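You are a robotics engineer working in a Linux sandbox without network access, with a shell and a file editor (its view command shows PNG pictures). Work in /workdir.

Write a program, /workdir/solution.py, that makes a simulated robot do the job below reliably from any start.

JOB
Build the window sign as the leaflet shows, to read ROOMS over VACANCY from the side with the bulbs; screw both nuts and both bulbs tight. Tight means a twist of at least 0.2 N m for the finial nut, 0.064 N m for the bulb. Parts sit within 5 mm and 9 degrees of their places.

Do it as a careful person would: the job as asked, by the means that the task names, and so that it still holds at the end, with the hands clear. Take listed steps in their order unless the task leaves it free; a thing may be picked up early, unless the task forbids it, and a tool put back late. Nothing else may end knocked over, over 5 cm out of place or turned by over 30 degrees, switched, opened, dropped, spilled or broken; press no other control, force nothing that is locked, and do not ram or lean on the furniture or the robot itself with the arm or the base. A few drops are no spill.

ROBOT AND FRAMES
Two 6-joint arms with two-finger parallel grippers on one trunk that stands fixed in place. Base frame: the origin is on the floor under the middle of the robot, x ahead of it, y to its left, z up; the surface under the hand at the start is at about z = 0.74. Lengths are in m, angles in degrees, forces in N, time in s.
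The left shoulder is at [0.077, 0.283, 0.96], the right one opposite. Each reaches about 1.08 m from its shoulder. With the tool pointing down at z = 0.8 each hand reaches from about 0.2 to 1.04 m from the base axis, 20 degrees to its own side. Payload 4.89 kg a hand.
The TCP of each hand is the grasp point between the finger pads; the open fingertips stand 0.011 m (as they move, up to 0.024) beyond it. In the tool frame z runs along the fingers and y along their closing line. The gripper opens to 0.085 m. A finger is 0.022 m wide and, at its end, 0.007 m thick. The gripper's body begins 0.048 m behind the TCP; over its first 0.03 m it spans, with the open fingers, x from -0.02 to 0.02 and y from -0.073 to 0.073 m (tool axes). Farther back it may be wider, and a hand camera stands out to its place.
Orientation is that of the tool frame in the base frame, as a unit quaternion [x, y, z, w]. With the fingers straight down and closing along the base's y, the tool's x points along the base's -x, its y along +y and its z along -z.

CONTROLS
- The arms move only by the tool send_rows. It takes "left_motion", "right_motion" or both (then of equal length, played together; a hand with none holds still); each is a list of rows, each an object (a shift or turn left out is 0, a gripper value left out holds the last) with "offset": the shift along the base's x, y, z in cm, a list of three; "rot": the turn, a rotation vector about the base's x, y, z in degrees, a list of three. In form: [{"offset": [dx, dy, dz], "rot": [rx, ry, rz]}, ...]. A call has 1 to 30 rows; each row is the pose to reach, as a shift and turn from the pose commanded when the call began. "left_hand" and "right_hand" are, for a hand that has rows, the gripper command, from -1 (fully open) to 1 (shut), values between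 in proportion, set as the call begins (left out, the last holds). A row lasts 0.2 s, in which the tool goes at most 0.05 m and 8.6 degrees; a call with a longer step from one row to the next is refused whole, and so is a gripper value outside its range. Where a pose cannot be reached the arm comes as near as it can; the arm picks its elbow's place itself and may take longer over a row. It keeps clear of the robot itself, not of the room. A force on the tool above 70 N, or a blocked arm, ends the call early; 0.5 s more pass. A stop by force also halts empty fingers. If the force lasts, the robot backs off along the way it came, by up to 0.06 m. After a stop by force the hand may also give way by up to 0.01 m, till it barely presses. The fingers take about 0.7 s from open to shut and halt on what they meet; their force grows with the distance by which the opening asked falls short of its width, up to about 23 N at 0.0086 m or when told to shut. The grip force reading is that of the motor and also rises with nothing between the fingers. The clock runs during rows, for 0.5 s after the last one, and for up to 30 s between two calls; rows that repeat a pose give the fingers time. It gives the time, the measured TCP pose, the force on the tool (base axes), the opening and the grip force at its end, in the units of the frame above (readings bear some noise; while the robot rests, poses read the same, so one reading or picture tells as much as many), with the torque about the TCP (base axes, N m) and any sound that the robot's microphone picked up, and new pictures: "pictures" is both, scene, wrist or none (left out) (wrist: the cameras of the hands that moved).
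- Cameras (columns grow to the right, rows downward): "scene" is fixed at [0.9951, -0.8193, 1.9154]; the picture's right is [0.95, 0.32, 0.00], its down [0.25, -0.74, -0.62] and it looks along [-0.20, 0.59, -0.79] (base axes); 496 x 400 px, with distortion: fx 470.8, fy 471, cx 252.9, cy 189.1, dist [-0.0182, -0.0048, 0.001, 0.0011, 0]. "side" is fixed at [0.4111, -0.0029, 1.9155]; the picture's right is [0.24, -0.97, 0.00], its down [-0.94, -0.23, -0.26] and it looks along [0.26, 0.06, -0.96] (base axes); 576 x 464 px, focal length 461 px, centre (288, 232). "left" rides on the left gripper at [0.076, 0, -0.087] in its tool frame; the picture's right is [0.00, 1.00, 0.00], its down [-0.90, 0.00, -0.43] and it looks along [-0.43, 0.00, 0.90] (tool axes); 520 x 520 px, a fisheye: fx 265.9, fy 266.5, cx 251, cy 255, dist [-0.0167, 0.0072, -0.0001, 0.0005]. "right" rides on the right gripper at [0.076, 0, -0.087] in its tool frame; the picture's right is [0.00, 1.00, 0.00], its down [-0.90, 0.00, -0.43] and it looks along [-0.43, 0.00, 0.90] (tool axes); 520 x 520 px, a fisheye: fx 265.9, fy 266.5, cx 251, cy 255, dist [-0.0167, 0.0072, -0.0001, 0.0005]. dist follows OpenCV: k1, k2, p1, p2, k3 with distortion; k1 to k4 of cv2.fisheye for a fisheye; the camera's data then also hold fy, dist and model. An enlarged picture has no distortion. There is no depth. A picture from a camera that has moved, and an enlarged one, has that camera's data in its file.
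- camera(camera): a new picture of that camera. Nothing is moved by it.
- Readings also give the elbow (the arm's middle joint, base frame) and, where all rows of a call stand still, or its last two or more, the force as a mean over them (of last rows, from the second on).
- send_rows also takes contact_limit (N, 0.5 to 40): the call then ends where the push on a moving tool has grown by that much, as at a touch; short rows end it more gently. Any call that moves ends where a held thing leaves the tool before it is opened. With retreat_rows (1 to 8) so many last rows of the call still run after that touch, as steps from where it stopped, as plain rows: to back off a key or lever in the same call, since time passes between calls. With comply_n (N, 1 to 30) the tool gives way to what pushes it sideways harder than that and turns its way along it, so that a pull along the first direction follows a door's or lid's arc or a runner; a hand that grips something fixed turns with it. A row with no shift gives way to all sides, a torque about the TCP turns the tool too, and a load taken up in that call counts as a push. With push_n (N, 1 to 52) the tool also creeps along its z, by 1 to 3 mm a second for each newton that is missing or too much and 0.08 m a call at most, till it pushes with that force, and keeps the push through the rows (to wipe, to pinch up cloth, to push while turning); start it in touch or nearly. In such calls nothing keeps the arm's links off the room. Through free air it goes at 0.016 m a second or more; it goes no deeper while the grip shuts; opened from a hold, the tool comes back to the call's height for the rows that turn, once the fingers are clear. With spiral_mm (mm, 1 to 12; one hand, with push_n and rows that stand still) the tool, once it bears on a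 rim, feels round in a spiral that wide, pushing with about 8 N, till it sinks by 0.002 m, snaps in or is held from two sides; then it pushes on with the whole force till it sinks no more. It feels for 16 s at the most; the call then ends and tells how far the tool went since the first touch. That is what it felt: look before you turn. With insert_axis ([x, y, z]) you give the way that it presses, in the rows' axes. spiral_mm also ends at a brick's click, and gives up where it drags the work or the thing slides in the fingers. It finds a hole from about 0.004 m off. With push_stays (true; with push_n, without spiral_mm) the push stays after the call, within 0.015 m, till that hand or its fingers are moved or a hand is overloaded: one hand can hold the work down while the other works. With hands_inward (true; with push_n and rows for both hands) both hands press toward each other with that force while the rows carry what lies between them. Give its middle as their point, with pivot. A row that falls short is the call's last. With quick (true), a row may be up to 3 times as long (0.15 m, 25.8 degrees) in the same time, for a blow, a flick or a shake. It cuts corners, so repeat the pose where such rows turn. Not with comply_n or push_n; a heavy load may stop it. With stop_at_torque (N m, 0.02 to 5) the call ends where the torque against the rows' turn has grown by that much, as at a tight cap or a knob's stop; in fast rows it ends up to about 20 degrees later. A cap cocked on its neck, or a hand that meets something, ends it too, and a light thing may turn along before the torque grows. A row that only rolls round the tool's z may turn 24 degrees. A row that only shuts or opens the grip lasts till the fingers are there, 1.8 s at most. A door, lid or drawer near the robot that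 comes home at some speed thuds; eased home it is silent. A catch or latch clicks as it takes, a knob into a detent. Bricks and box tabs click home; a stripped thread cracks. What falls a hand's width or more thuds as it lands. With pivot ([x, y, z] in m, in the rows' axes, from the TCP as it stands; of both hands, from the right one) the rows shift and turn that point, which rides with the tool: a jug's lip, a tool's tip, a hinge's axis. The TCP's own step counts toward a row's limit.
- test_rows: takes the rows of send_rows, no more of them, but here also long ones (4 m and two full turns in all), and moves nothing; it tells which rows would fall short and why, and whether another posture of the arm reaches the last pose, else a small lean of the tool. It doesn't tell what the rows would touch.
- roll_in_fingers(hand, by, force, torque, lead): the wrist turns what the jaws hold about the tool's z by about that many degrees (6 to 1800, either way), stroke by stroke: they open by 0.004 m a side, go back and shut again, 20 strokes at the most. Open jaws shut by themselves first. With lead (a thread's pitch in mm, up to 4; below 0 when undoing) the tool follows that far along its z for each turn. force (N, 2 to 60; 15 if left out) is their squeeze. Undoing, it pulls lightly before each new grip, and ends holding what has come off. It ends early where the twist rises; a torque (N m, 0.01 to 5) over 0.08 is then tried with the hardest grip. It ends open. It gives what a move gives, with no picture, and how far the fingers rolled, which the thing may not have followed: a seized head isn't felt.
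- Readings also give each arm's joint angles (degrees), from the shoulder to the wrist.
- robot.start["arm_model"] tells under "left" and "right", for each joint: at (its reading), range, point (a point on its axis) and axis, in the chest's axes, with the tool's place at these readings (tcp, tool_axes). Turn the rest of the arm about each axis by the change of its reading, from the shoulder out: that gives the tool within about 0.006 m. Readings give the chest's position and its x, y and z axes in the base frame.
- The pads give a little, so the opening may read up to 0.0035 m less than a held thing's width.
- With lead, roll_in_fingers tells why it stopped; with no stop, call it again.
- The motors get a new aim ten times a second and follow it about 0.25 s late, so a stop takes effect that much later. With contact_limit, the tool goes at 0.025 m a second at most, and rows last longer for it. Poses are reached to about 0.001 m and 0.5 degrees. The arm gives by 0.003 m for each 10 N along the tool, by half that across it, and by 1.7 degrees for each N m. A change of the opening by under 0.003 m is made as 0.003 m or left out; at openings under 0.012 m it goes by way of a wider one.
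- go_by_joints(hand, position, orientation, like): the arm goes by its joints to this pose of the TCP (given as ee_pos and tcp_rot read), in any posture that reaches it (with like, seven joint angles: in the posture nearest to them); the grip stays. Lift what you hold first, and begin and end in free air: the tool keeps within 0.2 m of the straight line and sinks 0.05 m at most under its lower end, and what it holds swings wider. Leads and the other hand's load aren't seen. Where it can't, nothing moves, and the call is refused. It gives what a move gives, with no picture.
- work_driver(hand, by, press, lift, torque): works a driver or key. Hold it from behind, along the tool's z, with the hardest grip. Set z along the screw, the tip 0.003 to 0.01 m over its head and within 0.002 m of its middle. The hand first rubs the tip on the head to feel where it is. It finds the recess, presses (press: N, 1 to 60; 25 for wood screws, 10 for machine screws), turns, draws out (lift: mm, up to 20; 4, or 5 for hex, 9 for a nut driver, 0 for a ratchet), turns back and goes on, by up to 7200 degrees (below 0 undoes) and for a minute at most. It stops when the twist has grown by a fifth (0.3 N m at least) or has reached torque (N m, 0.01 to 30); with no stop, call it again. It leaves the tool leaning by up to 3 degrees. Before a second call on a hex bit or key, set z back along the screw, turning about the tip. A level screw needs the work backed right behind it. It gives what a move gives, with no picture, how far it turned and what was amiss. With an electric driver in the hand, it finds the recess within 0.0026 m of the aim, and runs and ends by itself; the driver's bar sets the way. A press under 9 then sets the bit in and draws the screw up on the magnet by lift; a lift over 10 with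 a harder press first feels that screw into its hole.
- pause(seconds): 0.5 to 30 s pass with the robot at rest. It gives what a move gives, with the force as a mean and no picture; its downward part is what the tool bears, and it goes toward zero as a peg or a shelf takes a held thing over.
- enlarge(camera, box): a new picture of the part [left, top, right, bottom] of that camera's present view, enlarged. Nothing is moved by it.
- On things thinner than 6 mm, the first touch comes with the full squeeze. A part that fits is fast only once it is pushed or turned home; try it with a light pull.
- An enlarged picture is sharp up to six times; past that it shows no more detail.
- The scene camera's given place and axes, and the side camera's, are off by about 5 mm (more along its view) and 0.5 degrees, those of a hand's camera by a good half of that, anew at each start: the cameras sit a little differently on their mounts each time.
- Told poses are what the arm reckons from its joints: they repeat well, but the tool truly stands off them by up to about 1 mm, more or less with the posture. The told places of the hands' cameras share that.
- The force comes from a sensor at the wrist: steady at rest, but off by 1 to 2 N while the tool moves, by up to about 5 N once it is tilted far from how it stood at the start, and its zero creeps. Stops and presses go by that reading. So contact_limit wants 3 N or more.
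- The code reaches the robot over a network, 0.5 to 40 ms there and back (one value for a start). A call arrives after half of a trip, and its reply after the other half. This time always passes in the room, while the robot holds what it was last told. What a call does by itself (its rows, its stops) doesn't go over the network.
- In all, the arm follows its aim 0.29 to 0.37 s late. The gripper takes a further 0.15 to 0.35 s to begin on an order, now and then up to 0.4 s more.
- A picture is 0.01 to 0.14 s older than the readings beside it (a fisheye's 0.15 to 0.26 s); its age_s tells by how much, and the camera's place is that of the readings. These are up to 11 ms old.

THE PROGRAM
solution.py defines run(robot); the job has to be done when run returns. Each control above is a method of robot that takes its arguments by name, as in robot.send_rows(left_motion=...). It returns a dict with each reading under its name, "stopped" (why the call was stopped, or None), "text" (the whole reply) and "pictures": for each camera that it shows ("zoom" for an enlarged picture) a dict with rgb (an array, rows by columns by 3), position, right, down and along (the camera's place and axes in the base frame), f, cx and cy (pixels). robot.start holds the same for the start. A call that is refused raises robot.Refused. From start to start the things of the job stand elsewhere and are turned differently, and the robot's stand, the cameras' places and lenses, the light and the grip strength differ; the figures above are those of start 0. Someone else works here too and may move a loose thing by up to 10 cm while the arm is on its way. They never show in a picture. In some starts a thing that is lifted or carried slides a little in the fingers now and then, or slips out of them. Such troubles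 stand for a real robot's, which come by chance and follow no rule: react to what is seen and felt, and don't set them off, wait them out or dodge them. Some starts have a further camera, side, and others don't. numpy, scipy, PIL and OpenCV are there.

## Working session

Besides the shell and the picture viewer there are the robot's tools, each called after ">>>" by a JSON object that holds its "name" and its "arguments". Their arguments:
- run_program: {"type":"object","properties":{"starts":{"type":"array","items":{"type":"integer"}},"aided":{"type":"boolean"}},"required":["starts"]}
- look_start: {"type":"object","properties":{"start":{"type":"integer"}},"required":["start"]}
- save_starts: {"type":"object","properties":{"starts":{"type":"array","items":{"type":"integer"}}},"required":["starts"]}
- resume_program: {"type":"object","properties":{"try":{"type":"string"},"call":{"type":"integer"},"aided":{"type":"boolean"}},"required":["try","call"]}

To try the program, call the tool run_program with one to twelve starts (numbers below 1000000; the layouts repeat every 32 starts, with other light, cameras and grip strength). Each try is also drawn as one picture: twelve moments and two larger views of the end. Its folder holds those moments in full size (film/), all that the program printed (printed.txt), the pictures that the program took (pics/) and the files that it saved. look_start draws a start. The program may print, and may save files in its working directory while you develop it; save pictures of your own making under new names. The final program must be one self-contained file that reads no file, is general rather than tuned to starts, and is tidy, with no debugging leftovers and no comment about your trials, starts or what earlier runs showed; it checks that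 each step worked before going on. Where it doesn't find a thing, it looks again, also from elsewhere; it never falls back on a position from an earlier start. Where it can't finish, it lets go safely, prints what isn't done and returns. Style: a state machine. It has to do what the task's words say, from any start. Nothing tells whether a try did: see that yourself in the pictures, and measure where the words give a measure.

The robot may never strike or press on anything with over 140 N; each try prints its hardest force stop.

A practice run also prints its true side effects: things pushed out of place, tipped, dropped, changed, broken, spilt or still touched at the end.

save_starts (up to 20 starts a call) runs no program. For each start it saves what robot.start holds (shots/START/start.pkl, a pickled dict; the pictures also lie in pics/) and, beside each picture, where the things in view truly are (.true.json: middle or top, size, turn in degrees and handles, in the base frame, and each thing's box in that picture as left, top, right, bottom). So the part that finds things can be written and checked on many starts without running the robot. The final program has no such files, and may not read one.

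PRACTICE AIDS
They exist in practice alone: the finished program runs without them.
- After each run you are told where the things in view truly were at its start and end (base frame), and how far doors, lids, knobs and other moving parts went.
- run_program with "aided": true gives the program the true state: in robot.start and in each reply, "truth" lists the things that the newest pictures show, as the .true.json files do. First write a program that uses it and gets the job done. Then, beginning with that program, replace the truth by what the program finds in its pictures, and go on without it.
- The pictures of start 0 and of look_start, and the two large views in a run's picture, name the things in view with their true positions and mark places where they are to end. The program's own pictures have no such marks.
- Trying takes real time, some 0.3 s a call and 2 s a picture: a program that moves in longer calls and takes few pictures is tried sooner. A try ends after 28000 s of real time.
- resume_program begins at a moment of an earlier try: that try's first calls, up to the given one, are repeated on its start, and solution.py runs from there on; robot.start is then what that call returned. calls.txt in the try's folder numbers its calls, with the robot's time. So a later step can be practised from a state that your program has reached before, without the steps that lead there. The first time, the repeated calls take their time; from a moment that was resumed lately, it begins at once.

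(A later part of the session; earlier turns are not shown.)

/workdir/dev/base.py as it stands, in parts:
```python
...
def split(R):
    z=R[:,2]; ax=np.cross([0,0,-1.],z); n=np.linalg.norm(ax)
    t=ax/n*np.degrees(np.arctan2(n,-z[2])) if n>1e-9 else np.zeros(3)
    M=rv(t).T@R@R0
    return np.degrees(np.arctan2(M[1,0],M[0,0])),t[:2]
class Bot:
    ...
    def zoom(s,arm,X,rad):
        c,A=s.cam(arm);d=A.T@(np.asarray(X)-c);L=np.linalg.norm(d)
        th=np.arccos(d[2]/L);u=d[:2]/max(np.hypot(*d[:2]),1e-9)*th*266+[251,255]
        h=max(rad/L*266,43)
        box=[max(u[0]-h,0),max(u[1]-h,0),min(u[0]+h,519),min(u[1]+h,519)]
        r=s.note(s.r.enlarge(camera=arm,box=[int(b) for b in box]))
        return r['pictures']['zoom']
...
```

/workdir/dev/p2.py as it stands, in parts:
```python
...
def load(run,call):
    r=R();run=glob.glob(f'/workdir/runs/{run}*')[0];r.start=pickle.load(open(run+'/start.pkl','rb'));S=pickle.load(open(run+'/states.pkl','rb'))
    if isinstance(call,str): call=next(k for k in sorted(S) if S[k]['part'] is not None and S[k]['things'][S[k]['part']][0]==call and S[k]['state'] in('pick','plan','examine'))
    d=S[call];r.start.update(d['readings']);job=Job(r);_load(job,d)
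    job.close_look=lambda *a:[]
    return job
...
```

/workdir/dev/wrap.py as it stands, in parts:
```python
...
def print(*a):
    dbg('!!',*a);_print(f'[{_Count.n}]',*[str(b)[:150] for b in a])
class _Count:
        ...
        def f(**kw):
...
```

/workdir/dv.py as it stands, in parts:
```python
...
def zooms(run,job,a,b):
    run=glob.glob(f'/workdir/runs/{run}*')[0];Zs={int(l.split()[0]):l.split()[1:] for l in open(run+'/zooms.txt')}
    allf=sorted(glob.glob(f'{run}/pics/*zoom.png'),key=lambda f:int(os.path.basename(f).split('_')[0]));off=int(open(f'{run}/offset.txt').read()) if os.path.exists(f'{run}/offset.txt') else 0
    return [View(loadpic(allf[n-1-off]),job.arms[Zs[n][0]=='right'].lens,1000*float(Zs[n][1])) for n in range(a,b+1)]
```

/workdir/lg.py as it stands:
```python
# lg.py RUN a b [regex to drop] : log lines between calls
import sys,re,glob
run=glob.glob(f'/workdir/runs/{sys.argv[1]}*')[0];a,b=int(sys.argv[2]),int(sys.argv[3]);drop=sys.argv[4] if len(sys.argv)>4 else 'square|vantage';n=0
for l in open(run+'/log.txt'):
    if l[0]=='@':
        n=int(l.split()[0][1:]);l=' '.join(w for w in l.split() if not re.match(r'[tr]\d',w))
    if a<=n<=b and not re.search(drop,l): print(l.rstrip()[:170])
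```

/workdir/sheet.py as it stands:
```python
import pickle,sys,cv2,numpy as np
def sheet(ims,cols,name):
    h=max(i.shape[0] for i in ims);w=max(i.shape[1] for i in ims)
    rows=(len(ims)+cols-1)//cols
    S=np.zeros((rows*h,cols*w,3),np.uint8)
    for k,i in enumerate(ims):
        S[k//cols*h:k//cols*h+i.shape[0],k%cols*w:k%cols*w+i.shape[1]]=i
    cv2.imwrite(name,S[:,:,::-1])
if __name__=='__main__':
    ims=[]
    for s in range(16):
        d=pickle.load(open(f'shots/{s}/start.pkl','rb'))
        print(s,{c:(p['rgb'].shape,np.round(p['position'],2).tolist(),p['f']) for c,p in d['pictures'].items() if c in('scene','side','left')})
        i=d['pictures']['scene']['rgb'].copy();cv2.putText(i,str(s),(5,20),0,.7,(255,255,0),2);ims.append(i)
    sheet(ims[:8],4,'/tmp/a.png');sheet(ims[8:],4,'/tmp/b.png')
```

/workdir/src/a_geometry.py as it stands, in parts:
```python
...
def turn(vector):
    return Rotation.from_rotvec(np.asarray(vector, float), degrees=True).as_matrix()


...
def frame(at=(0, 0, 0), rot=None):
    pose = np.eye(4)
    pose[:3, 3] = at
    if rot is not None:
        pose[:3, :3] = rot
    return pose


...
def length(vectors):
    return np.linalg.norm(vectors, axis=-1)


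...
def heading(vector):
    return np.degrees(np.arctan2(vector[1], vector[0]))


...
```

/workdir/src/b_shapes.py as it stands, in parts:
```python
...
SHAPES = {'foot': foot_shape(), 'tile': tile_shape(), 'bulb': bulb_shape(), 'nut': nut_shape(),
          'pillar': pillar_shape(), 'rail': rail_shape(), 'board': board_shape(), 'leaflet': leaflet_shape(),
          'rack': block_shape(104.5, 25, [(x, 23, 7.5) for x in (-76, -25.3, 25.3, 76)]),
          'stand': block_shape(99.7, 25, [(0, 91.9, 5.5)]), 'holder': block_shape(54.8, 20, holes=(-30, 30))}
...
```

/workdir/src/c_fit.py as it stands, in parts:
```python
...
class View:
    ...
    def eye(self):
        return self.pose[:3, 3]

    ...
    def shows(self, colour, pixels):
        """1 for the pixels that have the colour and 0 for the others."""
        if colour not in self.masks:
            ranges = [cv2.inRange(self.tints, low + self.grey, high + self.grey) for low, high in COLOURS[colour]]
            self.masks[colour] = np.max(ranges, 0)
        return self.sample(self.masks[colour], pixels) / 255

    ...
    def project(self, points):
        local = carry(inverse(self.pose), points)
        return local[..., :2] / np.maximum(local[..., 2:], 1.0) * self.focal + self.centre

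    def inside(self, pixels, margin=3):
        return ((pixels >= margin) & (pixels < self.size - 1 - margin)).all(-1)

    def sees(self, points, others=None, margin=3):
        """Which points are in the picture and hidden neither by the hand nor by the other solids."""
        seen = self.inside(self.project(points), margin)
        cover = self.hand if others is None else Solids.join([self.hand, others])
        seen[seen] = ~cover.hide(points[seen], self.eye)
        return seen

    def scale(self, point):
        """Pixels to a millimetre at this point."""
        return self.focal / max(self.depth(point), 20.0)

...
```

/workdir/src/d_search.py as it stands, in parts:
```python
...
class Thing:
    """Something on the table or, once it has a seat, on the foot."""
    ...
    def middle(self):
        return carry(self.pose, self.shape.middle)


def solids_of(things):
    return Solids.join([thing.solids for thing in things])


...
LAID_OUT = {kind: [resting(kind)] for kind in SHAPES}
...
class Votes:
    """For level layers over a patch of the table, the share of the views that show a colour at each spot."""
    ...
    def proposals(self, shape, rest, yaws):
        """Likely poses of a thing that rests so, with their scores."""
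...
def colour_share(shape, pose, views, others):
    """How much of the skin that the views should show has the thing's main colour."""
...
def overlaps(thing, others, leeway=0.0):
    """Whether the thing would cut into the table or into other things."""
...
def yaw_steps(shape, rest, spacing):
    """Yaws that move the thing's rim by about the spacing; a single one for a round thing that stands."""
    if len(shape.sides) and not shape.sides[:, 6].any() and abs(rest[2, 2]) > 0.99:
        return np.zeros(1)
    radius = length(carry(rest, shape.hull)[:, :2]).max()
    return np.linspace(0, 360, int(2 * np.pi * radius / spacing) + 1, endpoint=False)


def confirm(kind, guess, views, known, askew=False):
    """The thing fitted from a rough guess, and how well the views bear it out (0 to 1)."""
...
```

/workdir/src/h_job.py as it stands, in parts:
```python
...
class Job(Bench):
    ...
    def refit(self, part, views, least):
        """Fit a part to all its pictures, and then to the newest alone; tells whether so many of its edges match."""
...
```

View /workdir/runs/042_start18/film.png

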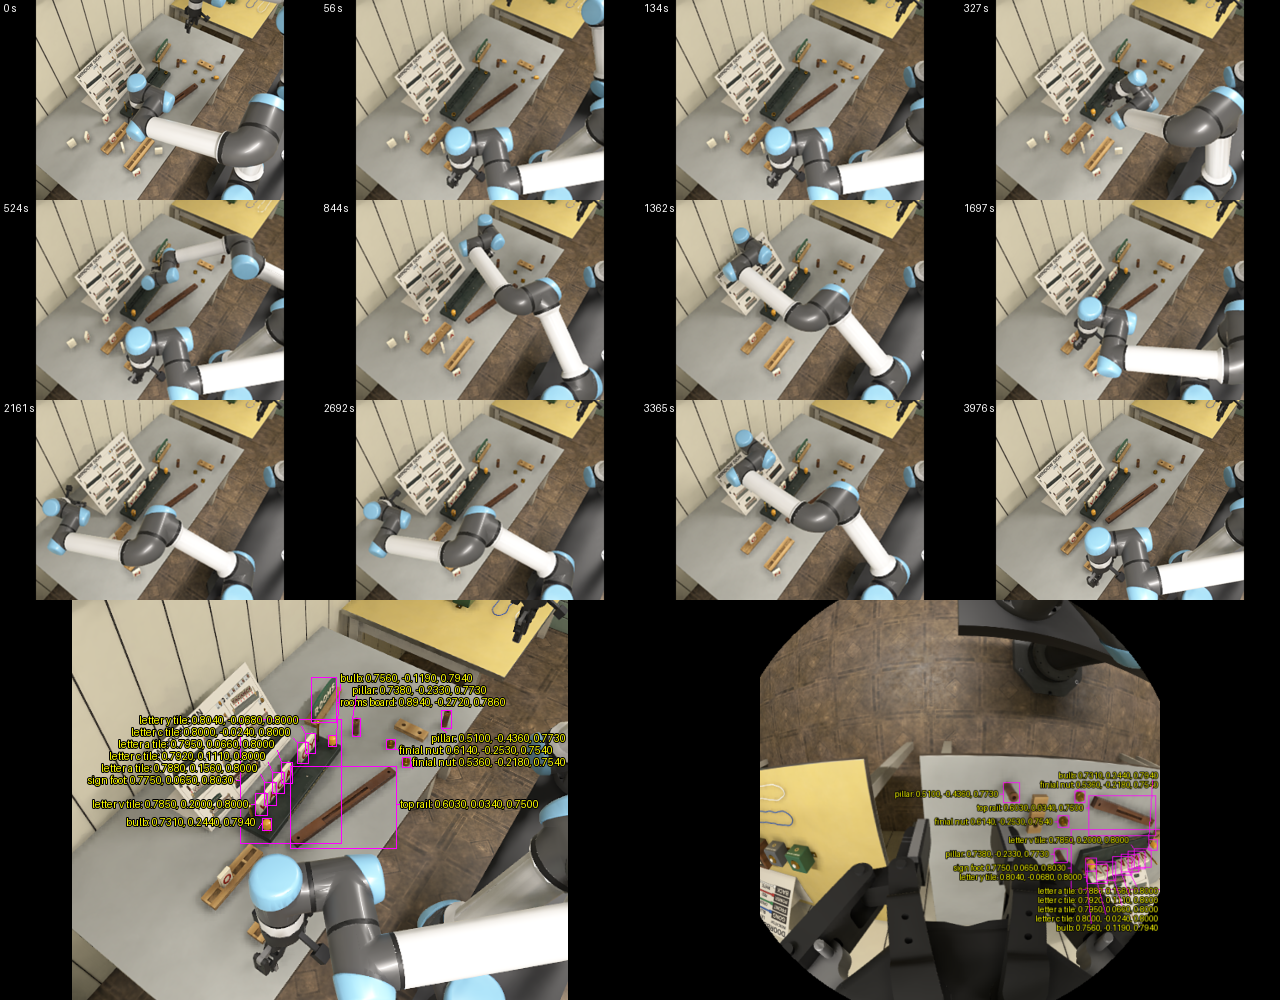

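```bash
cd /workdir && sed -n 1,34p runs/042_start18/log.txt | cut -c1-150; cat > dev/t8.py <<'EOF'
from p2 import *
run='042_start18'
S=pickle.load(open(f'/workdir/runs/{run}/states.pkl','rb'));k=sorted(S)[1];job=load(run,k);print(k)
views=zooms(run,job,1,16);print(len(views),job.table)
P=np.array([510,500,772.]);known=[t for t in job.things if t.kind!='tile']
ims=[]
for i,v in enumerate(views):
    px=v.project(P[None])[0]
    if v.inside(px[None])[0]:
        print(i,'eye',v.eye.round(),'sees',v.sees(P[None],solids_of(known))[0],'scale',round(v.scale(P),2),'cream',v.shows('cream',v.project(P[None]+[[0,0,20],[0,0,-22],[0,0,31]])).round(1))
        x,y=px.astype(int);im=cv2.copyMakeBorder(v.rgb,80,80,80,80,cv2.BORDER_CONSTANT)[y:y+160,x:x+160]
        m=cv2.copyMakeBorder(v.masks['cream'],80,80,80,80,cv2.BORDER_CONSTANT)[y:y+160,x:x+160]
        ims.append(cv2.resize(np.vstack([im[...,::-1],np.dstack([m]*3)]),None,fx=1.5,fy=1.5))
cv2.imwrite('/tmp/a.png',np.hstack(ims))
shape=SHAPES['tile'];low,high=job.table
votes=Votes(views,low-shape.radius,high+shape.radius,3.0);rest=LAID_OUT['tile'][0]
pr=sorted(votes.proposals(shape,rest,yaw_steps(shape,rest,7.5)),key=lambda p:-p[0])
for k,(s,p) in enumerate(pr[:100]):
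    t=Thing('tile',p)
    if k<9 or length(t.middle-P)<40: print(k,round(s,2),t.middle.round(),round(heading(p[:,0])),overlaps(t,known),round(confirm('tile',p,views,known)[1],2))
t,q=confirm('tile',frame((510,500,740),turn(-110*Z)),views,known);print('true',q,t.middle,colour_share(shape,t.pose,views,solids_of(known)))
EOF
cd dev && python t8.py
```

```text
@0 p0 t0 r0 take_stock  
  found foot [774.37 65.43 802.59] [-0 -0 -86.62] 0.49 
  found leaflet [983.13 123.84 871.14] [0 -0 -85.91] 0.61 
  fits (0.95,0.28)
  mount right [-0.07 -4.3 2.58] [0.21 -0.01 0.28] 11 [775.47 65.02 739.21] -85.95 0.95
  fits (0.93,0.33)
  mount left [0.14 -0.69 -3.44] [0.24 0.13 -0.01] 11 [775.03 63.81 739.18] -86.18 0.93
  found board [895.21 -271.65 785.95] [-0 -0 99.16] 0.70 
  found stand [895.19 -272 748.02] [-0 0 99.23] 0.86 
  found rail [602.3 32.82 749.77] [-0 0 75.43] 0.81 
  found rack [567.92 406.62 747.94] [0 -0 89.95] 0.88 
  found rack [727.99 406.12 747.88] [0 -0 89.93] 0.80 
  found holder [588.48 -345.86 747.99] [0 -0 -179.81] 0.92 
  found tile [842.52 355.01 771.97] [-0 -0 87.1] 0.96 
  found tile [665.31 352.4 771.96] [-0 0 84.33] 0.96 
  found tile [727.86 428.63 778.02] [0 -0 -89.61] 0.94 
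  found tile [487.62 342.27 771.95] [0 0 40.39] 0.92 
  found tile [892.5 571.59 771.98] [0 -0 -103.58] 0.91 
  found tile [852.46 497.92 771.97] [-0 -0 125.92] 0.91 
  found tile [653.05 434.33 772] [0 -0 -37.25] 0.85 
  shaded tile 30
  found pillar [510.74 -437.04 772.99] [-0 0 -0.09] 0.91 
  found pillar [738.16 -233.62 772.94] [-0 0 0.64] 0.86 
  found nut [536.55 -219.14 754.29] [-0 0 -0.29] 0.82 
  found nut [614.59 -253.98 754.3] [0 -0 -0.07] 0.81 
  found bulb [723.68 -290.16 752.56] [76.35 -61.27 -59.17] 0.87 
  found bulb [478.68 -288.15 752.57] [84.9 -41.83 -40.4] 0.87 
  found tile [927.72 193.27 875.01] [-3 -20.38 97.97] 0.60 
  found tile [910.05 100.62 837.99] [90 -0.21 -0.21] 0.59 
  found tile [1076.47 -45.29 746] [89.11 14.85 14.85] 0.47 
  short of tile (([923 155 862],0.46),([892 147 775],0.45),([889 156 783],0.42))
  found tile [913.25 90.89 828.73] [87.5 20.29 -15.28] 0.57 
  read V [0 0 180] 0.55 0.26
  read A [0 0 180] 0.20 0.25
75
16 (array([ 424., -590.]), array([1120.,  716.]))
0 eye [ 456.  479. 1153.] sees True scale 1.11 cream [1. 1. 1.]
7 eye [ 751.  362. 1153.] sees True scale 0.8 cream [1. 0. 0.]
0 0.51 [1151. -604.  772.] -85 False 0.12
1 0.51 [1151.  485.  772.] -85 False 0.32
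2 0.5 [893. 572. 772.] -106 False 0.91
3 0.5 [1148.  473.  772.] -106 False 0.23
4 0.48 [1151. -517.  772.] -85 False 0.35
5 0.48 [1151.  545.  772.] 85 False 0.46
6 0.47 [1151. -454.  772.] 85 False 0.13
7 0.47 [842. 356. 772.] 85 False 0.96
8 0.47 [1151. -478.  772.] -85 False 0.12
25 0.38 [512. 500. 772.] -106 False 0.36
true 0.362091837844258 [510.32 499.   771.99] 0.23267973856209148
```

```bash
cd /workdir && cat src/c_fit.py | sed -n 1,140p
```

```text
# ---------------------------------------------------------------- pictures and edge fitting

CAMERA_LEAN = 25.5
CAMERA = frame((76.5, 0, -87), turn(-CAMERA_LEAN * Y) @ turn(90 * Z))

# Ranges of log(red / green), log(blue / green) and log(brightness), each counted from the grey of the table.
COLOURS = {'cream': [((-0.015, -0.26, -0.6), (0.085, -0.05, 2)), ((-0.06, -0.06, 0.24), (0.04, -0.012, 2)),
                     ((0.4, -0.3, -1.5), (2, 0.3, 0.3))],
           'red': [((0.3, -0.3, -2), (2, 0.3, 0.3))],
           'dark': [((-0.22, -0.25, -4), (-0.025, 0.1, -0.5))],
           'green': [((-0.9, -0.5, -2), (-0.11, -0.08, 0.3))],
           'brown': [((0.15, -0.45, -2), (0.5, 0.1, -0.1))],
           'wood': [((0.13, -0.52, -1.2), (0.27, -0.27, 0.4))],
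           'brass': [((0.1, -2.5, -2.5), (0.42, -0.52, -0.35))],
           'orange': [((0.15, -2.5, -0.6), (0.42, -0.55, 0.5))],
           'steel': [((-0.08, -0.06, -2), (0.04, 0.2, -0.5))],
           'ink': [((-1, -1, -4), (1, 1, -0.6))],
           'paper': [((-0.04, -0.06, -0.45), (0.04, 0.06, 2))]}


class Lens:
    """What is known of a hand camera: its place on the tool and the tint that it gives to the table."""

    def __init__(self):
        self.mount, self.cast = CAMERA, np.zeros(2)

    def learn_cast(self, views):
        tints = np.vstack([view.tints[::4, ::4].reshape(-1, 3) for view in views])
        tints = tints[tints[:, 2] > np.median(tints[:, 2]), :2]
        self.cast = np.median(tints, 0)
        for within in (0.1, 0.05, 0.03):
            self.cast = np.median(tints[length(tints - self.cast) < within], 0)


class View:
    """An enlarged picture of a hand camera, which is a pinhole picture."""

    def __init__(self, picture, lens, width):
        self.rgb, self.lens, self.masks = np.asarray(picture['rgb']), lens, {}
        self.focal, self.centre = picture['f'], np.array([picture['cx'], picture['cy']]) - 0.5
        axes = Rotation.from_matrix(np.c_[picture['right'], picture['down'], picture['along']]).as_matrix()
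        self.tool = frame(np.array(picture['position']) * 1000, axes) @ inverse(CAMERA)
        self.hand = Solids(hand_solids(round(width)).rows[:-1]).moved(self.tool).grown(1.0)
        red, green, blue = self.rgb.astype(np.float32).transpose(2, 0, 1)
        tones = np.dstack([(red + green + blue) / 3, 1.5 * (red - green), 1.5 * (blue - green)])
        self.tones = cv2.GaussianBlur(tones, (0, 0), 0.7)
        self.size = np.array(self.rgb.shape[1::-1])
        self.grain = 0.7 * np.median(length(self.tones[::4, 2:] - self.tones[::4, :-2])) + 0.2

    @property
    def pose(self):
        return self.tool @ self.lens.mount

    @property
    def eye(self):
        return self.pose[:3, 3]

    def tints(self):
        red, green, blue = np.log(cv2.GaussianBlur(self.rgb.astype(np.float32), (0, 0), 1.0) + 4).transpose(2, 0, 1)
        return np.dstack([red - green, blue - green, (red + green + blue) / 3])

    def grey(self):
        """The tints of the table in this picture; the usual exposure stands in where it shows little table."""
        tints = self.tints[::4, ::4].reshape(-1, 3)
        table = tints[(length(tints[:, :2] - self.lens.cast) < 0.025) & (tints[:, 2] > 4.6), 2]
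        return np.r_[self.lens.cast, np.median(np.r_[table, np.full(300, 5.15)])]

    def edge_field(self):
        """The direction of the edge at each pixel as a doubled angle, fading where there is none."""
        dx, dy = (cv2.Sobel(self.tones, -1, *order, scale=0.25 / self.grain) for order in ((1, 0), (0, 1)))
        xx, yy, xy = dot(dx, dx), dot(dy, dy), dot(dx, dy)
        field = np.dstack([xx - yy, 2 * xy]) / (xx + yy + 40)[..., None]
        return cv2.GaussianBlur(field.astype(np.float32), (0, 0), 0.8)

    def shows(self, colour, pixels):
        """1 for the pixels that have the colour and 0 for the others."""
        if colour not in self.masks:
            ranges = [cv2.inRange(self.tints, low + self.grey, high + self.grey) for low, high in COLOURS[colour]]
            self.masks[colour] = np.max(ranges, 0)
        return self.sample(self.masks[colour], pixels) / 255

    def depth(self, points):
        return (points - self.eye) @ self.pose[:3, 2]

    def project(self, points):
        local = carry(inverse(self.pose), points)
        return local[..., :2] / np.maximum(local[..., 2:], 1.0) * self.focal + self.centre

    def inside(self, pixels, margin=3):
        return ((pixels >= margin) & (pixels < self.size - 1 - margin)).all(-1)

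    def sees(self, points, others=None, margin=3):
        """Which points are in the picture and hidden neither by the hand nor by the other solids."""
        seen = self.inside(self.project(points), margin)
        cover = self.hand if others is None else Solids.join([self.hand, others])
        seen[seen] = ~cover.hide(points[seen], self.eye)
        return seen

    def scale(self, point):
        """Pixels to a millimetre at this point."""
        return self.focal / max(self.depth(point), 20.0)

    @staticmethod
    def sample(image, pixels):
        flat = np.clip(pixels, -1, 4000).astype(np.float32).reshape(-1, 2)
        padded = np.pad(flat, ((0, 256 - len(flat) % 256), (0, 0))).reshape(-1, 256, 2)
        values = cv2.remap(image, padded, None, cv2.INTER_LINEAR, borderMode=cv2.BORDER_REPLICATE)
        return values.reshape((-1,) + image.shape[2:])[:len(flat)].reshape(pixels.shape[:-1] + image.shape[2:])

    def find_edges(self, pixels, normals, reach):
        """The offset along each normal of the best step in tone, and that step's size over the grain."""
        steps = np.arange(-int(reach) - 2, int(reach) + 3, 1.0)
        sideways = np.array([-1.5, 0, 1.5])[:, None, None, None] * (normals[:, ::-1] * (1, -1))[:, None]
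        profile = self.sample(self.tones, pixels[:, None] + steps[:, None] * normals[:, None] + sideways).mean(0)
        slope = length(profile[:, 2:] - profile[:, :-2]) / self.grain
        before, here, after = slope[:, :-2], slope[:, 1:-1], slope[:, 2:]
        merit = np.sqrt(here) * np.exp(-0.7 * (steps[2:-2] / reach) ** 2) * (here >= before) * (here >= after)
        pick = np.arange(len(pixels)), merit.argmax(1)
        bend = np.minimum(before[pick] - 2 * here[pick] + after[pick], -1e-6)
        offset = steps[2:-2][pick[1]] + np.clip(0.5 * (before[pick] - after[pick]) / bend, -0.5, 0.5)
        return offset, here[pick] * (merit[pick] > 0)


class Trace:
    """Where the edges of a model lie in one picture, against where its pose puts them."""

    def __init__(self, shape, pose, view, others, reach, most=500):
        points, along, weight, outward = shape.outline(carry(inverse(pose), view.eye))
        scale = view.scale(carry(pose, shape.middle))
        points, along = carry(pose, points), along @ pose[:3, :3].T
        keep = np.flatnonzero(view.inside(view.project(points)))
        keep = keep[::max(int(2.5 / scale), len(keep) // most + 1)]
        keep = keep[view.sees(points[keep], others)]
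        self.points, self.weight = points[keep], weight[keep]
        self.limb = length(outward[keep]) > 0
        self.pixels = view.project(self.points)
        self.normals = unit(view.project(self.points + 0.1 * along[keep]) - self.pixels)[:, ::-1] * (1, -1)
```

View /tmp/a.png

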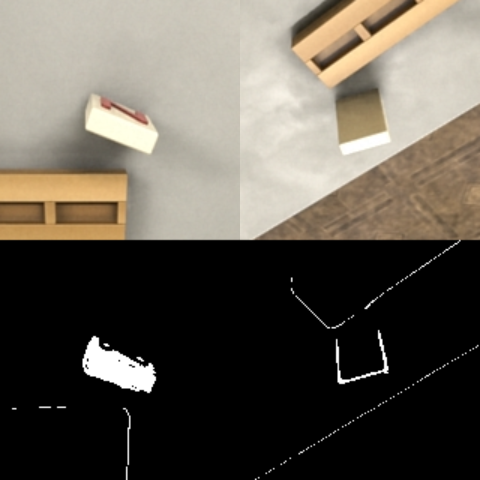

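```bash
cd /workdir && sed -n 140,263p src/c_fit.py; grep -n "tile" src/b_shapes.py; grep -n -A12 "def leaflet\|'leaflet'" src/b_shapes.py | head -60
```

```text
        self.normals = unit(view.project(self.points + 0.1 * along[keep]) - self.pixels)[:, ::-1] * (1, -1)
        outside = view.project(self.points + outward[keep] @ pose[:3, :3].T)
        self.normals[dot(outside - self.pixels, self.normals) < 0] *= -1
        self.reach = max(reach * scale, 2.5)
        self.offset, contrast = view.find_edges(self.pixels, self.normals, self.reach)
        self.found = np.clip((contrast - 2.0) / 2.0, 0, 1)
        self.pull = np.stack([dot(view.project(self.points + 0.1 * axis) - self.pixels, self.normals) / 0.1
                              for axis in (X, Y, Z)], -1)
        self.slack = max(1.2, 0.3 * scale)

    def motion(self, about):
        """Pixels along each normal for a shift (mm) and a turn (degrees) of the model about a point."""
        return np.c_[self.pull, np.radians(np.cross(self.points - about, self.pull))]

    def trust(self, misfit):
        """The weight of each edge point in a fit; it fades for those that are far off."""
        return self.weight * self.found / (1 + (misfit / (0.25 * self.reach)) ** 2) ** 2 / (4 * self.slack ** 2)

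    def agreement(self):
        """The weight of the edges that lie where they should, and of all."""
        weight = self.weight * np.where(self.limb, 1.0, 0.5)
        return np.array([(weight * self.found * (np.abs(self.offset) < self.slack)).sum(), weight.sum()])


def solve_step(rows, traces, stiffness, drift):
    """One robust least-squares step against the traces, with springs toward the first guess."""
    step = np.zeros(len(drift))
    for strictness in (0.1, 0.4, 1, 1, 1):
        matrix, target = stiffness.copy(), -stiffness @ drift
        for motion, trace in zip(rows, traces):
            trust = trace.trust((trace.offset - motion @ step) * strictness)
            matrix += motion.T @ (trust[:, None] * motion)
            target += motion.T @ (trust * trace.offset)
        step = np.linalg.solve(matrix, target)
    return step


def nudged(pose, step, about):
    """The pose after a shift and a turn about a point, given as six numbers."""
    return frame(about + step[:3]) @ frame(rot=turn(step[3:])) @ frame(-about) @ pose


# How far a guess may be off in each shift and turn: for a thing that rests level, and for one that lies any way.
RESTING = (30, 30, 0.2, 0.02, 0.02, 30)
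FREE = (10, 10, 10, 10, 10, 10)


def fit(shape, guess, views, others=None, give=RESTING, reaches=(3, 2, 1.2, 0.7, 0.5), axes=np.eye(3)):
    """The pose whose edges match the views best, and the share of edges that match.

    give is how far the pose is expected to be off the guess, as shifts along and turns about the axes.
    """
    basis = np.kron(np.eye(2), axes)
    stiffness = basis @ np.diag(np.array(give, float) ** -2) @ basis.T
    pose = guess
    for reach in reaches:
        middle = carry(pose, shape.middle)
        traces = [Trace(shape, pose, view, others, reach) for view in views]
        drift = np.r_[middle - carry(guess, shape.middle), turn_of(pose @ inverse(guess))]
        pose = nudged(pose, solve_step([trace.motion(middle) for trace in traces], traces, stiffness, drift), middle)
    return pose, match(shape, pose, views, others)


def match(shape, pose, views, others=None):
    """The share of the model's edges that the views show where the pose puts them."""
    good, total = sum((Trace(shape, pose, view, others, 0.5).agreement() for view in views), np.zeros(2))
    return good / (total + 3)


def scan(shape, guess, views, others, shifts, turns):
    """The pose, of those that are shifted and turned about the thing's middle so, whose outline lies best."""
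    middle, best = carry(guess, shape.middle), (-np.inf, guess)
    for vector in turns:
        pose, score, total = nudged(guess, np.r_[0, 0, 0, vector], middle), np.zeros(len(shifts)), 3.0
        for view in views:
            trace = Trace(shape, pose, view, others, 0.5, 120)
            pixels, normals = view.project(trace.points + shifts[:, None]), trace.normals
            doubled = np.c_[normals[:, 0] ** 2 - normals[:, 1] ** 2, 2 * normals.prod(1)]
            within, beyond = (view.shows(shape.colour, pixels + side * normals) for side in (-3, 3))
            aligned = dot(view.sample(view.edge_field, pixels), doubled)
            score += (aligned + 0.5 * (within - beyond) * trace.limb) @ trace.weight
            total += trace.weight.sum()
        best = max(best, (score.max() / total, shifted(pose, shifts[score.argmax()])), key=lambda one: one[0])
    return best[1]


def level_shifts(reach, pitch=1.5):
    span = pitch * np.arange(-int(reach / pitch), int(reach / pitch) + 1)
    return grid(span, span, [0])


def tumble(shape, guess, views, others):
    """Like fit, for a thing that may be tilted any way and a good bit off the guess; a long one most of all rolled."""
    span, steps, along = np.arange(-9, 9.1, 1.5), np.arange(-4, 5), unit(guess[:3, 0] * (1, 1, 0) + 1e-6 * X)
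    girth = length((shape.hull - shape.middle)[:, 1:]).max()
    rolls, tilts = (min(np.degrees(5 / radius), most) * steps for radius, most in ((girth, 8), (shape.radius, 6)))
    turns = grid(rolls, tilts, [0]) @ np.array([along, np.cross(Z, along), Z])
    pose = scan(shape, guess, views, others, grid(span, span, span), turns)
    pose = scan(shape, pose, views, others, np.outer(np.linspace(-0.6, 0.6, 121) * shape.radius, pose[:3, 0]), [0 * Z])
    pose = scan(shape, pose, views, others, grid(span, span, span) / 3, np.outer(tilts / 2, Z))
    return fit(shape, pose, views, others, FREE, (2.5, 1.5, 1, 0.7, 0.5))


def fit_mount(foot, lens, views):
    """From views of the foot from all round: the share of edges that match, the foot's pose and the camera's mount."""
    shape, lens.mount = SHAPES['foot'], CAMERA
    stiffness = np.diag(np.array([30, 30, 0.05, 0.01, 0.01, 10, 3, 3, 3, 0.4, 0.4, 0.4]) ** -2.0)
    for reach in (13.5, 6, 2.5, 2, 1.5, 1, 0.7, 0.5, 0.5):
        traces, rows = [], []
        for view in views:
            seen = foot
            if reach > 3:
                seen = scan(shape, foot, [view], None, level_shifts(reach), np.outer((-0.6, 0, 0.6), Z))
            trace = Trace(shape, seen, view, None, min(reach, 2.5))
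            trace.offset += dot(trace.pixels - view.project(carry(foot @ inverse(seen), trace.points)), trace.normals)
            traces.append(trace)
            of_camera = -trace.motion(view.eye) @ np.kron(np.eye(2), view.tool[:3, :3])
            rows.append(np.c_[trace.motion(foot[:3, 3]), of_camera])
        drift = np.r_[np.zeros(6), lens.mount[:3, 3] - CAMERA[:3, 3], turn_of(lens.mount @ inverse(CAMERA))]
        step = solve_step(rows, traces, stiffness, drift)
        foot, lens.mount = nudged(foot, step[:6], foot[:3, 3]), nudged(lens.mount, step[6:], lens.mount[:3, 3])
    return match(shape, foot, views), foot, lens.mount


13:        columns = [points, along, one + 0 * points, two + 0 * points, np.tile([radius, weight], (len(points), 1))]
64:                self.turned.append(np.c_[along, np.tile(np.r_[normal, unit(step), at, weight], (count, 1))])
136:def tile_shape():
224:SHAPES = {'foot': foot_shape(), 'tile': tile_shape(), 'bulb': bulb_shape(), 'nut': nut_shape(),
204:def leaflet_shape():
205-    """A leaning sheet on its easel, told by its darkest drawings."""
206-    shape = Shape('ink')
207-    sheet = frame((0, 0, 5), turn(-30 * X))
208-    corners = list(carry(sheet, [(-210, 0, 0), (210, 0, 0), (210, 0, 297), (-210, 0, 297)]))
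209-    facing = -sheet[:3, 1]
210-    for start, end in zip(corners, corners[1:] + corners[:1]):
211-        shape.straight(start, end, facing)
212-    patches = {'ink': [((80, 190), (32, 52)), ((-40, 40), (24, 32)), ((-170, -95), (198, 204))],
213-               'paper': [((80, 190), (2, 18)), ((80, 190), (64, 74)), ((-160, -110), (225, 255)),
214-                         ((20, 200), (272, 290))]}
215-    for colour, boxes in patches.items():
216-        for x, z in boxes:
--
225:          'pillar': pillar_shape(), 'rail': rail_shape(), 'board': board_shape(), 'leaflet': leaflet_shape(),
226-          'rack': block_shape(104.5, 25, [(x, 23, 7.5) for x in (-76, -25.3, 25.3, 76)]),
227-          'stand': block_shape(99.7, 25, [(0, 91.9, 5.5)]), 'holder': block_shape(54.8, 20, holes=(-30, 30))}
228-
229-
230-def tip_reach(width):
231-    """How far the fingertips stand beyond the TCP at this opening."""
232-    return np.sqrt(57.1 ** 2 - (width / 2 - 5.4) ** 2) - 32.4
233-
234-
235-@functools.cache
236-def hand_solids(width):
237-    """Fingers, links, body, camera and wrist in the tool frame; the first two are the pads."""
```

```bash
cd /workdir && ls runs/042_start18 | grep -v "^ov" ; ls runs | tr '\n' ' ' | cut -c1-2500; echo; cat dev/p2.py; cat tr.py; sed -n 130,222p src/b_shapes.py; df -h /workdir | tail -1
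```

```text
calls.txt
film
film.png
log.txt
pics
printed.txt
solution.py
start.pkl
states.pkl
zooms.txt
002_start1 003_start0 004_start0 005_start2 006_start0 007_start0 008_start10 008_start12 008_start13 008_start6 009_start0 010_start0 011_start0 012_start0 013_start0 014_start0 015_start10 016_start32 017_start33 017_start34 017_start35 017_start36 017_start37 017_start38 017_start39 017_start40 018_start32 019_start33 019_start34 019_start35 019_start36 020_start32 021_start33 022_start33 023_start33 024_start34 024_start35 024_start36 024_start37 024_start38 024_start39 025_start40 025_start41 025_start42 025_start43 025_start44 025_start45 026_start46 026_start47 027_start46 028_start72 028_start73 028_start74 028_start75 029_start76 029_start77 029_start78 029_start79 030_start104 030_start105 030_start106 030_start107 030_start108 030_start109 030_start96 030_start97 031_start130 031_start131 031_start132 031_start133 031_start134 031_start135 031_start142 031_start143 032_start143 033_start143 034_start141 034_start161 034_start163 034_start165 034_start168 034_start171 035_start161 035_start163 035_start166 035_start168 035_start171 035_start172 036_start160 036_start162 036_start164 036_start167 036_start169 036_start170 036_start173 036_start174 037_start192 037_start193 037_start194 037_start195 037_start196 037_start197 037_start198 037_start199 038_start200 038_start201 038_start202 038_start203 038_start204 038_start205 038_start206 038_start207 039_start200 040_start16 040_start17 040_start18 040_start19 040_start20 040_start21 040_start22 040_start23 040_start24 040_start25 041_start16 042_start16 042_start17 042_start18 042_start19 042_start20 042_start21 042_start22 042_start23 042_start24 042_start25 

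import sys;sys.path.insert(0,'/workdir')
from dv import *
import dv
src=open('/workdir/dev/wrap.py').read();exec(src[src.index('def _load'):src.index('_STATES={}')])
class R: pass
def load(run,call):
    r=R();run=glob.glob(f'/workdir/runs/{run}*')[0];r.start=pickle.load(open(run+'/start.pkl','rb'));S=pickle.load(open(run+'/states.pkl','rb'))
    if isinstance(call,str): call=next(k for k in sorted(S) if S[k]['part'] is not None and S[k]['things'][S[k]['part']][0]==call and S[k]['state'] in('pick','plan','examine'))
    d=S[call];r.start.update(d['readings']);job=Job(r);_load(job,d)
    job.close_look=lambda *a:[]
    return job
def show(job):
    t=time.time()
    try: st=job.plan().__name__
    except Setback as e: st=str(e)
    m=job.move
    s=f'{st} {time.time()-t:.0f}s '
    if st=='pick': s+=f'{job.part.kind} {m.arm.name[0]} w{m.grip.width:.0f} c{m.cost:.0f} seat={job.seat} lean {length(yaw_and_lean(m.start@m.grip.tool)[1]):.0f}'+(f'>{length(yaw_and_lean(m.goal@m.grip.tool)[1]):.0f} tilt>{tilt_of(m.goal):.0f}' if m.goal is not None else ' across')
    return st,s
if __name__=='__main__':
    for k in PINCHES: t=time.time();print(k,len(grips(k)),round(time.time()-t,1),end='; ')
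    print()
    job=load('024_start35',456);print(show(job)[1])
    rng=np.random.default_rng(int(sys.argv[2]))
    for kind in sys.argv[3:]:
        for rest in rests_of(kind)+([resting('tile',180*X)] if kind=='tile' else []):
            job=load(sys.argv[1],kind);part=job.part
            for _ in range(200):
                pose=frame((rng.uniform(520,950),rng.uniform(-450,450),0),turn(rng.uniform(0,360)*Z))@rest
                if Space(job.but(part)).gap(part.shape.solids,pose)>0.5: break
            part.pose=pose;print(kind,turn_of(rest).round(),part.middle.round(),'gap',round(Space(job.but(part)).gap(part.shape.solids,pose)))
            for step in range(4):
                job.part=part;st,s=show(job);print('    ',s)
                if st!='pick' or job.seat: break
                job.part.pose=job.move.goal
import json,glob,numpy as np
def truth(s):
    T=[]
    for f in sorted(glob.glob(f'shots/{s}/pics/*.true.json')):
        for t in json.load(open(f))['things']:
            if not any(u['name']==t['name'] and np.allclose(u['centre'],t['centre'],atol=.002) for u in T): T.append(t)
    return sorted(T,key=lambda t:t['name'])
if __name__=='__main__':
  for s in range(16):
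    print(s,len(truth(s)),'; '.join(f"{t['name'].replace('letter ','').replace(' tile','')} {t['centre'][0]:.3f},{t['centre'][1]:.3f},{t['centre'][2]:.3f} {t['yaw']:.0f}/{t['tilt']}" for t in truth(s)))
        shape.lathe([(10.9, FOOT_TOP), (10.9, SOCKET_TOP - 0.6), (10.3, SOCKET_TOP)], (x, SOCKET_Y), (1,), 'brass')
        shape.hole((x, SOCKET_Y, SOCKET_TOP), 6.45)
        shape.lathe([(3.9, FOOT_TOP), (3.9, POST_TOP - 1.5), (2.95, POST_TOP)], (x, POST_Y), (1, 2), 'brass')
    return shape.finish()


def tile_shape():
    shape = Shape('cream')
    shape.box((-20, -6, 0), (20, 6, TILE_HEIGHT), radius=1.5)
    return shape.finish()


def bulb_shape():
    shape = Shape('orange')
    shape.lathe([(5.8, 0), (5.8, 14.8)], rims=(0,), colour='steel', weight=0.4)
    shape.lathe([(6.4, 14.8), (12.5, 21.4), (12.5, 39.4), (10.4, 45.4), (4, 49.4)], rims=(1, 3, 4))
    return shape.finish(middle=32 * Z)


def nut_shape():
    shape = Shape('brass')
    shape.lathe([(13.45, 0), (13.45, 13.8), (12.65, 14.7), (10.05, 14.7), (8.7, 20), (1.9, 28.6)], rims=(0, 1, 3, 5))
    return shape.finish()


def pillar_shape():
    shape = Shape('brown')
    shape.lathe([(9.85, 0), (10.45, 0.6), (10.45, PILLAR_HEIGHT - 0.6), (9.85, PILLAR_HEIGHT)], rims=(1, 2))
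    for z in (6, PILLAR_HEIGHT - 6):
        shape.lathe([(10.45, z - 2.1), (11.45, z), (10.45, z + 2.1)], rims=(1,), colour='brass')
    shape.hole((0, 0, PILLAR_HEIGHT), 4.6)
    shape.hole((0, 0, 0), 4.6, -Z)
    return shape.finish()


def rail_shape():
    """The ends of the slot count for much, since little else tells where a held rail is along its length."""
    shape = Shape('brown')
    shape.box((-199.9, -16, 0), (199.9, 16, RAIL_HEIGHT))
    shape.opening((-90.7, 90.7), (-4.6, 4.6), RAIL_HEIGHT)
    for x in (-90.7, 90.7):
        shape.straight((x, -3.5, RAIL_HEIGHT), (x, 3.5, RAIL_HEIGHT), Z, weight=2.0, spacing=0.2)
    for x in (-END, END):
        shape.hole((x, 0, RAIL_HEIGHT), 4.8)
        shape.hole((x, 0, 0), 4.8, -Z)
    return shape.finish()


def board_shape():
    shape = Shape('green')
    arc = np.linspace(0, np.pi, 17)
    corners = [(-89.4, 0), (89.4, 0)] + list(zip(89.4 * np.cos(arc), 54.6 + 21.45 * np.sin(arc)))
    corners = [np.array([x, 0, z]) for x, z in corners]
    for before, start, end in zip(np.roll(corners, 1, 0), corners, np.roll(corners, -1, 0)):
        outward = unit(np.cross(Y, end - start))
        shape.straight(start - 3.4 * Y, start + 3.4 * Y, outward, unit(np.cross(Y, start - before)), 0.55, 4.0)
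        for face in (-Y, Y):
            shape.straight(start + 3.4 * face, end + 3.4 * face, face, outward, 0.55)
    for x, height in ((90, 54.6), (70, 68), (35, 74.4)):
        shape.box((-x, -4, 0), (x, 4, height), weight=0)
    return shape.finish()


def block_shape(half_long, half_wide, pockets=(), holes=()):
    """A wooden holder."""
    shape = Shape('wood')
    shape.box((-half_long, -half_wide, 0), (half_long, half_wide, 16))
    for x, along, across in pockets:
        shape.opening((x - along, x + along), (-across, across), 16, 0.5)
    for x in holes:
        shape.hole((x, 0, 16), 7, weight=0.5)
    return shape.finish()


def leaflet_shape():
    """A leaning sheet on its easel, told by its darkest drawings."""
    shape = Shape('ink')
    sheet = frame((0, 0, 5), turn(-30 * X))
    corners = list(carry(sheet, [(-210, 0, 0), (210, 0, 0), (210, 0, 297), (-210, 0, 297)]))
    facing = -sheet[:3, 1]
    for start, end in zip(corners, corners[1:] + corners[:1]):
        shape.straight(start, end, facing)
    patches = {'ink': [((80, 190), (32, 52)), ((-40, 40), (24, 32)), ((-170, -95), (198, 204))],
               'paper': [((80, 190), (2, 18)), ((80, 190), (64, 74)), ((-160, -110), (225, 255)),
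                         ((20, 200), (272, 290))]}
    for colour, boxes in patches.items():
        for x, z in boxes:
            shape.paint(carry(sheet, grid(np.arange(*x, 6.0), [0], np.arange(*z, 6.0))), facing, colour)
    shape.paint(carry(sheet, grid(np.arange(-210, 211, 15.0), [0], np.linspace(0, 297, 21))), facing, None)
    shape.paint(grid([-210, 210], np.arange(0, 200, 15.0), np.arange(0, 60, 15.0)), facing, None)
    shape.blocks = list(Solids(Solids.row((-210, 0.5, 0), (210, 120, 297))).moved(sheet).rows)
    return shape.finish()

/dev/vda        252G   13G   69G  16% /
```

```bash
cd /workdir && cat dv.py | head -50; python lg.py 042_start18 700 735; ls runs/042_start18/ov* | awk -F/ '{print $3}' | tr '\n' ' ' | cut -c1-1500 | tail -c 300; sed -n 1,60p src/f_space.py
```

```text
import glob,pickle,sys,time
def dbg(*a):
    if VERBOSE: print(*a)
VERBOSE=False
exec(''.join(open(f).read() for f in sorted(glob.glob('/workdir/src/*.py'))))
from sheet import sheet
np.set_printoptions(precision=2,suppress=True,linewidth=170)
def overlay(view,items,others=None,up=1):
    im=cv2.resize(view.rgb.astype(np.uint8),None,fx=up,fy=up,interpolation=cv2.INTER_CUBIC)
    for shape,pose in items:
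        t=Trace(shape,pose,view,others,0.5)
        for p,o,f in zip(t.pixels,t.offset,t.found):
            q=np.round((p+.5)*up-.5).astype(int);im[q[1],q[0]]=(0,255,0) if abs(o)<t.slack and f>.3 else (255,0,255)
            if up>1: im[q[1]+1,q[0]]=im[q[1],q[0]+1]=im[q[1],q[0]]
    return im
def rest(x,y,yaw,z=0): return frame((x,y,TABLE+z),turn(yaw*Z))
import json,os
def loadpic(f):
    d=json.load(open(f[:-4]+'.json'));d['rgb']=cv2.imread(f)[:,:,::-1].copy();return d
def tru(t): return ''
def dbg_view(*a): pass
def zooms(run,job,a,b):
    run=glob.glob(f'/workdir/runs/{run}*')[0];Zs={int(l.split()[0]):l.split()[1:] for l in open(run+'/zooms.txt')}
    allf=sorted(glob.glob(f'{run}/pics/*zoom.png'),key=lambda f:int(os.path.basename(f).split('_')[0]));off=int(open(f'{run}/offset.txt').read()) if os.path.exists(f'{run}/offset.txt') else 0
    return [View(loadpic(allf[n-1-off]),job.arms[Zs[n][0]=='right'].lens,1000*float(Zs[n][1])) for n in range(a,b+1)]
@716 p265 choose tile
@716 p265 examine tile
  refit tile [1045.85 309.62 749.45] [0.1 -0.1 1.34] [1.03 0.11 -0.16] 0.79
  read N [0 0 0] 1.00 0.00
  refit tile [1045.94 309.52 750.79] [-0.24 0.14 -1.41] [-1.67 0.54 0.2] 0.60
  found tile [1042.69 309.12 747.66] [87.02 3.02 2.06] 0.81
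  read N [0 0 0] 1.00 0.00
@730 p271 plan tile
  note plan B None 87.07
@730 p271 draw_out tile
!! draw_out: the tile cannot be reached
@730 p271 recover tile
  gone ()
ov0122regard.jpg ov0122sight.jpg ov0123regard.jpg ov0125gauge.jpg ov0127refit.jpg ov0128refit.jpg ov0129regard.jpg ov0130regard.jpg ov0131sight.jpg ov0132regard.jpg ov0133regard.jpg ov0133sight.jpg ov0134regard.jpg ov0136gauge.jpg ov0138refit.jpg ov0142refit.jpg ov0146refit.jpg ov0152refit.jpg ov01
# ---------------------------------------------------------------- room to move

AMPLE = 30.0
ABOVE_LOOSE_THINGS = TABLE + 100.0
SHELF_AND_CHEST = Solids([Solids.row((900, -2000, 1330), (2000, 2000, 2000)),
                          Solids.row((-200, -420, 0), (150, 420, 980))])


class Space:
    """The room that these things, the furniture and the other arm leave to an arm."""

    def __init__(self, things, floor=ABOVE_LOOSE_THINGS):
        self.floor, self.balls = floor, functools.cache(Arm.balls)
        self.solids = solids_of(things)
        self.points = np.vstack([np.zeros((1, 3))] + [thing.hull for thing in things])
        self.tree = cKDTree(self.points)
        self.wall = max([1130.0] + [thing.middle[0] + 60 for thing in things])

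    def gap(self, body, pose):
        """The distance from the things to these solids, which ride on the pose."""
        low, high = body.corners.min(0) - AMPLE, body.corners.max(0) + AMPLE
        local = carry(inverse(pose), self.points)
        near = local[((local > low) & (local < high)).all(1)]
        if not len(near):
            return AMPLE
        around = self.solids.near(carry(pose, (low + high) / 2), length(high - low) / 2)
        return min(body.distance(near).min(), around.distance(carry(pose, body.corners)).min(), AMPLE)

    def room(self, arm, tool, body, floor=TABLE):
        """The least distance of the arm and of the body that rides on its tool; below zero out of reach."""
        posture = arm.solve(tool)
        if posture is None:
            return -AMPLE
        joints, corners = posture[2], carry(tool, body.corners)
        links = np.vstack([np.linspace(a, b, 6) for a, b in zip(joints, joints[1:])])
        middles, radii = self.balls(arm.other)
        clear = min(links[:, 2].min() - TABLE, SHELF_AND_CHEST.distance(links).min(), self.tree.query(links)[0].min(),
                    (cdist(links, middles) - radii).min()) - 65
        clear = min(clear, corners[:, 2].min() - floor, self.wall - corners[:, 0].max(), corners[:, 0].min() - 200,
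                    (cdist(corners, middles) - radii).min())
        return clear if clear < 0 else min(clear, self.gap(body, tool))

    def route(self, arm, goal):
        """Poses that lead up from where the hand is, across, and down to the goal; None if there is no free way."""
        body, ends = arm.body, (arm.aim, goal)
        needed = min([self.room(arm, pose, body) for pose in ends] + [8.0]) - 2.0

        def free(one, two, floor=TABLE, margin=needed):
            return all(self.room(arm, pose, body, floor) > margin for pose in arm.straight(one, two, 20.0))

        def lifted(pose, extra, share=1.0):
            return shifted(pose, share * max(self.floor + extra - carry(pose, body.corners)[:, 2].min(), 0) * Z)

        def risen(pose):
            ups = (lifted(pose, 20, share) for share in (1, 0.7, 0.4))
            return next((up for up in ups if arm.solve(up) and free(pose, up)), pose)

        def aloft(up, extra, inward):
            way = unit((arm.shoulder - up[:3, 3]) * (1, 1, 0))
            for aside, bearing in [(0, 0), *itertools.product((40, 90), (0, 45, -45, 90, -90, 180))]:
```

```bash
cd /workdir && python - <<'EOF'
import cv2,glob,numpy as np
fs=[f for f in sorted(glob.glob('runs/042_start18/ov*refit.jpg')) if 264<=int(f.split('/ov')[1][:4])<=272][:2]+['runs/042_start18/ov0138refit.jpg']
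print(fs)
ims=[cv2.imread(f) for f in fs]
z=sorted(glob.glob('runs/042_start18/pics/*zoom.png'),key=lambda f:int(f.split('/')[-1].split('_')[0]))
ims+= [cv2.imread(z[267]),cv2.imread(z[268]),cv2.imread(z[269])]
ims=[cv2.resize(i,(360,int(360*i.shape[0]/i.shape[1]))) for i in ims];ims=[cv2.copyMakeBorder(i[:360],0,360-i[:360].shape[0],0,0,cv2.BORDER_CONSTANT) for i in ims]
while len(ims)<6: ims.append(ims[0]*0)
cv2.imwrite('/tmp/a.png',np.vstack([np.hstack(ims[:3]),np.hstack(ims[3:6])]))
EOF
```

```text
['runs/042_start18/ov0267refit.jpg', 'runs/042_start18/ov0268refit.jpg', 'runs/042_start18/ov0138refit.jpg']
```

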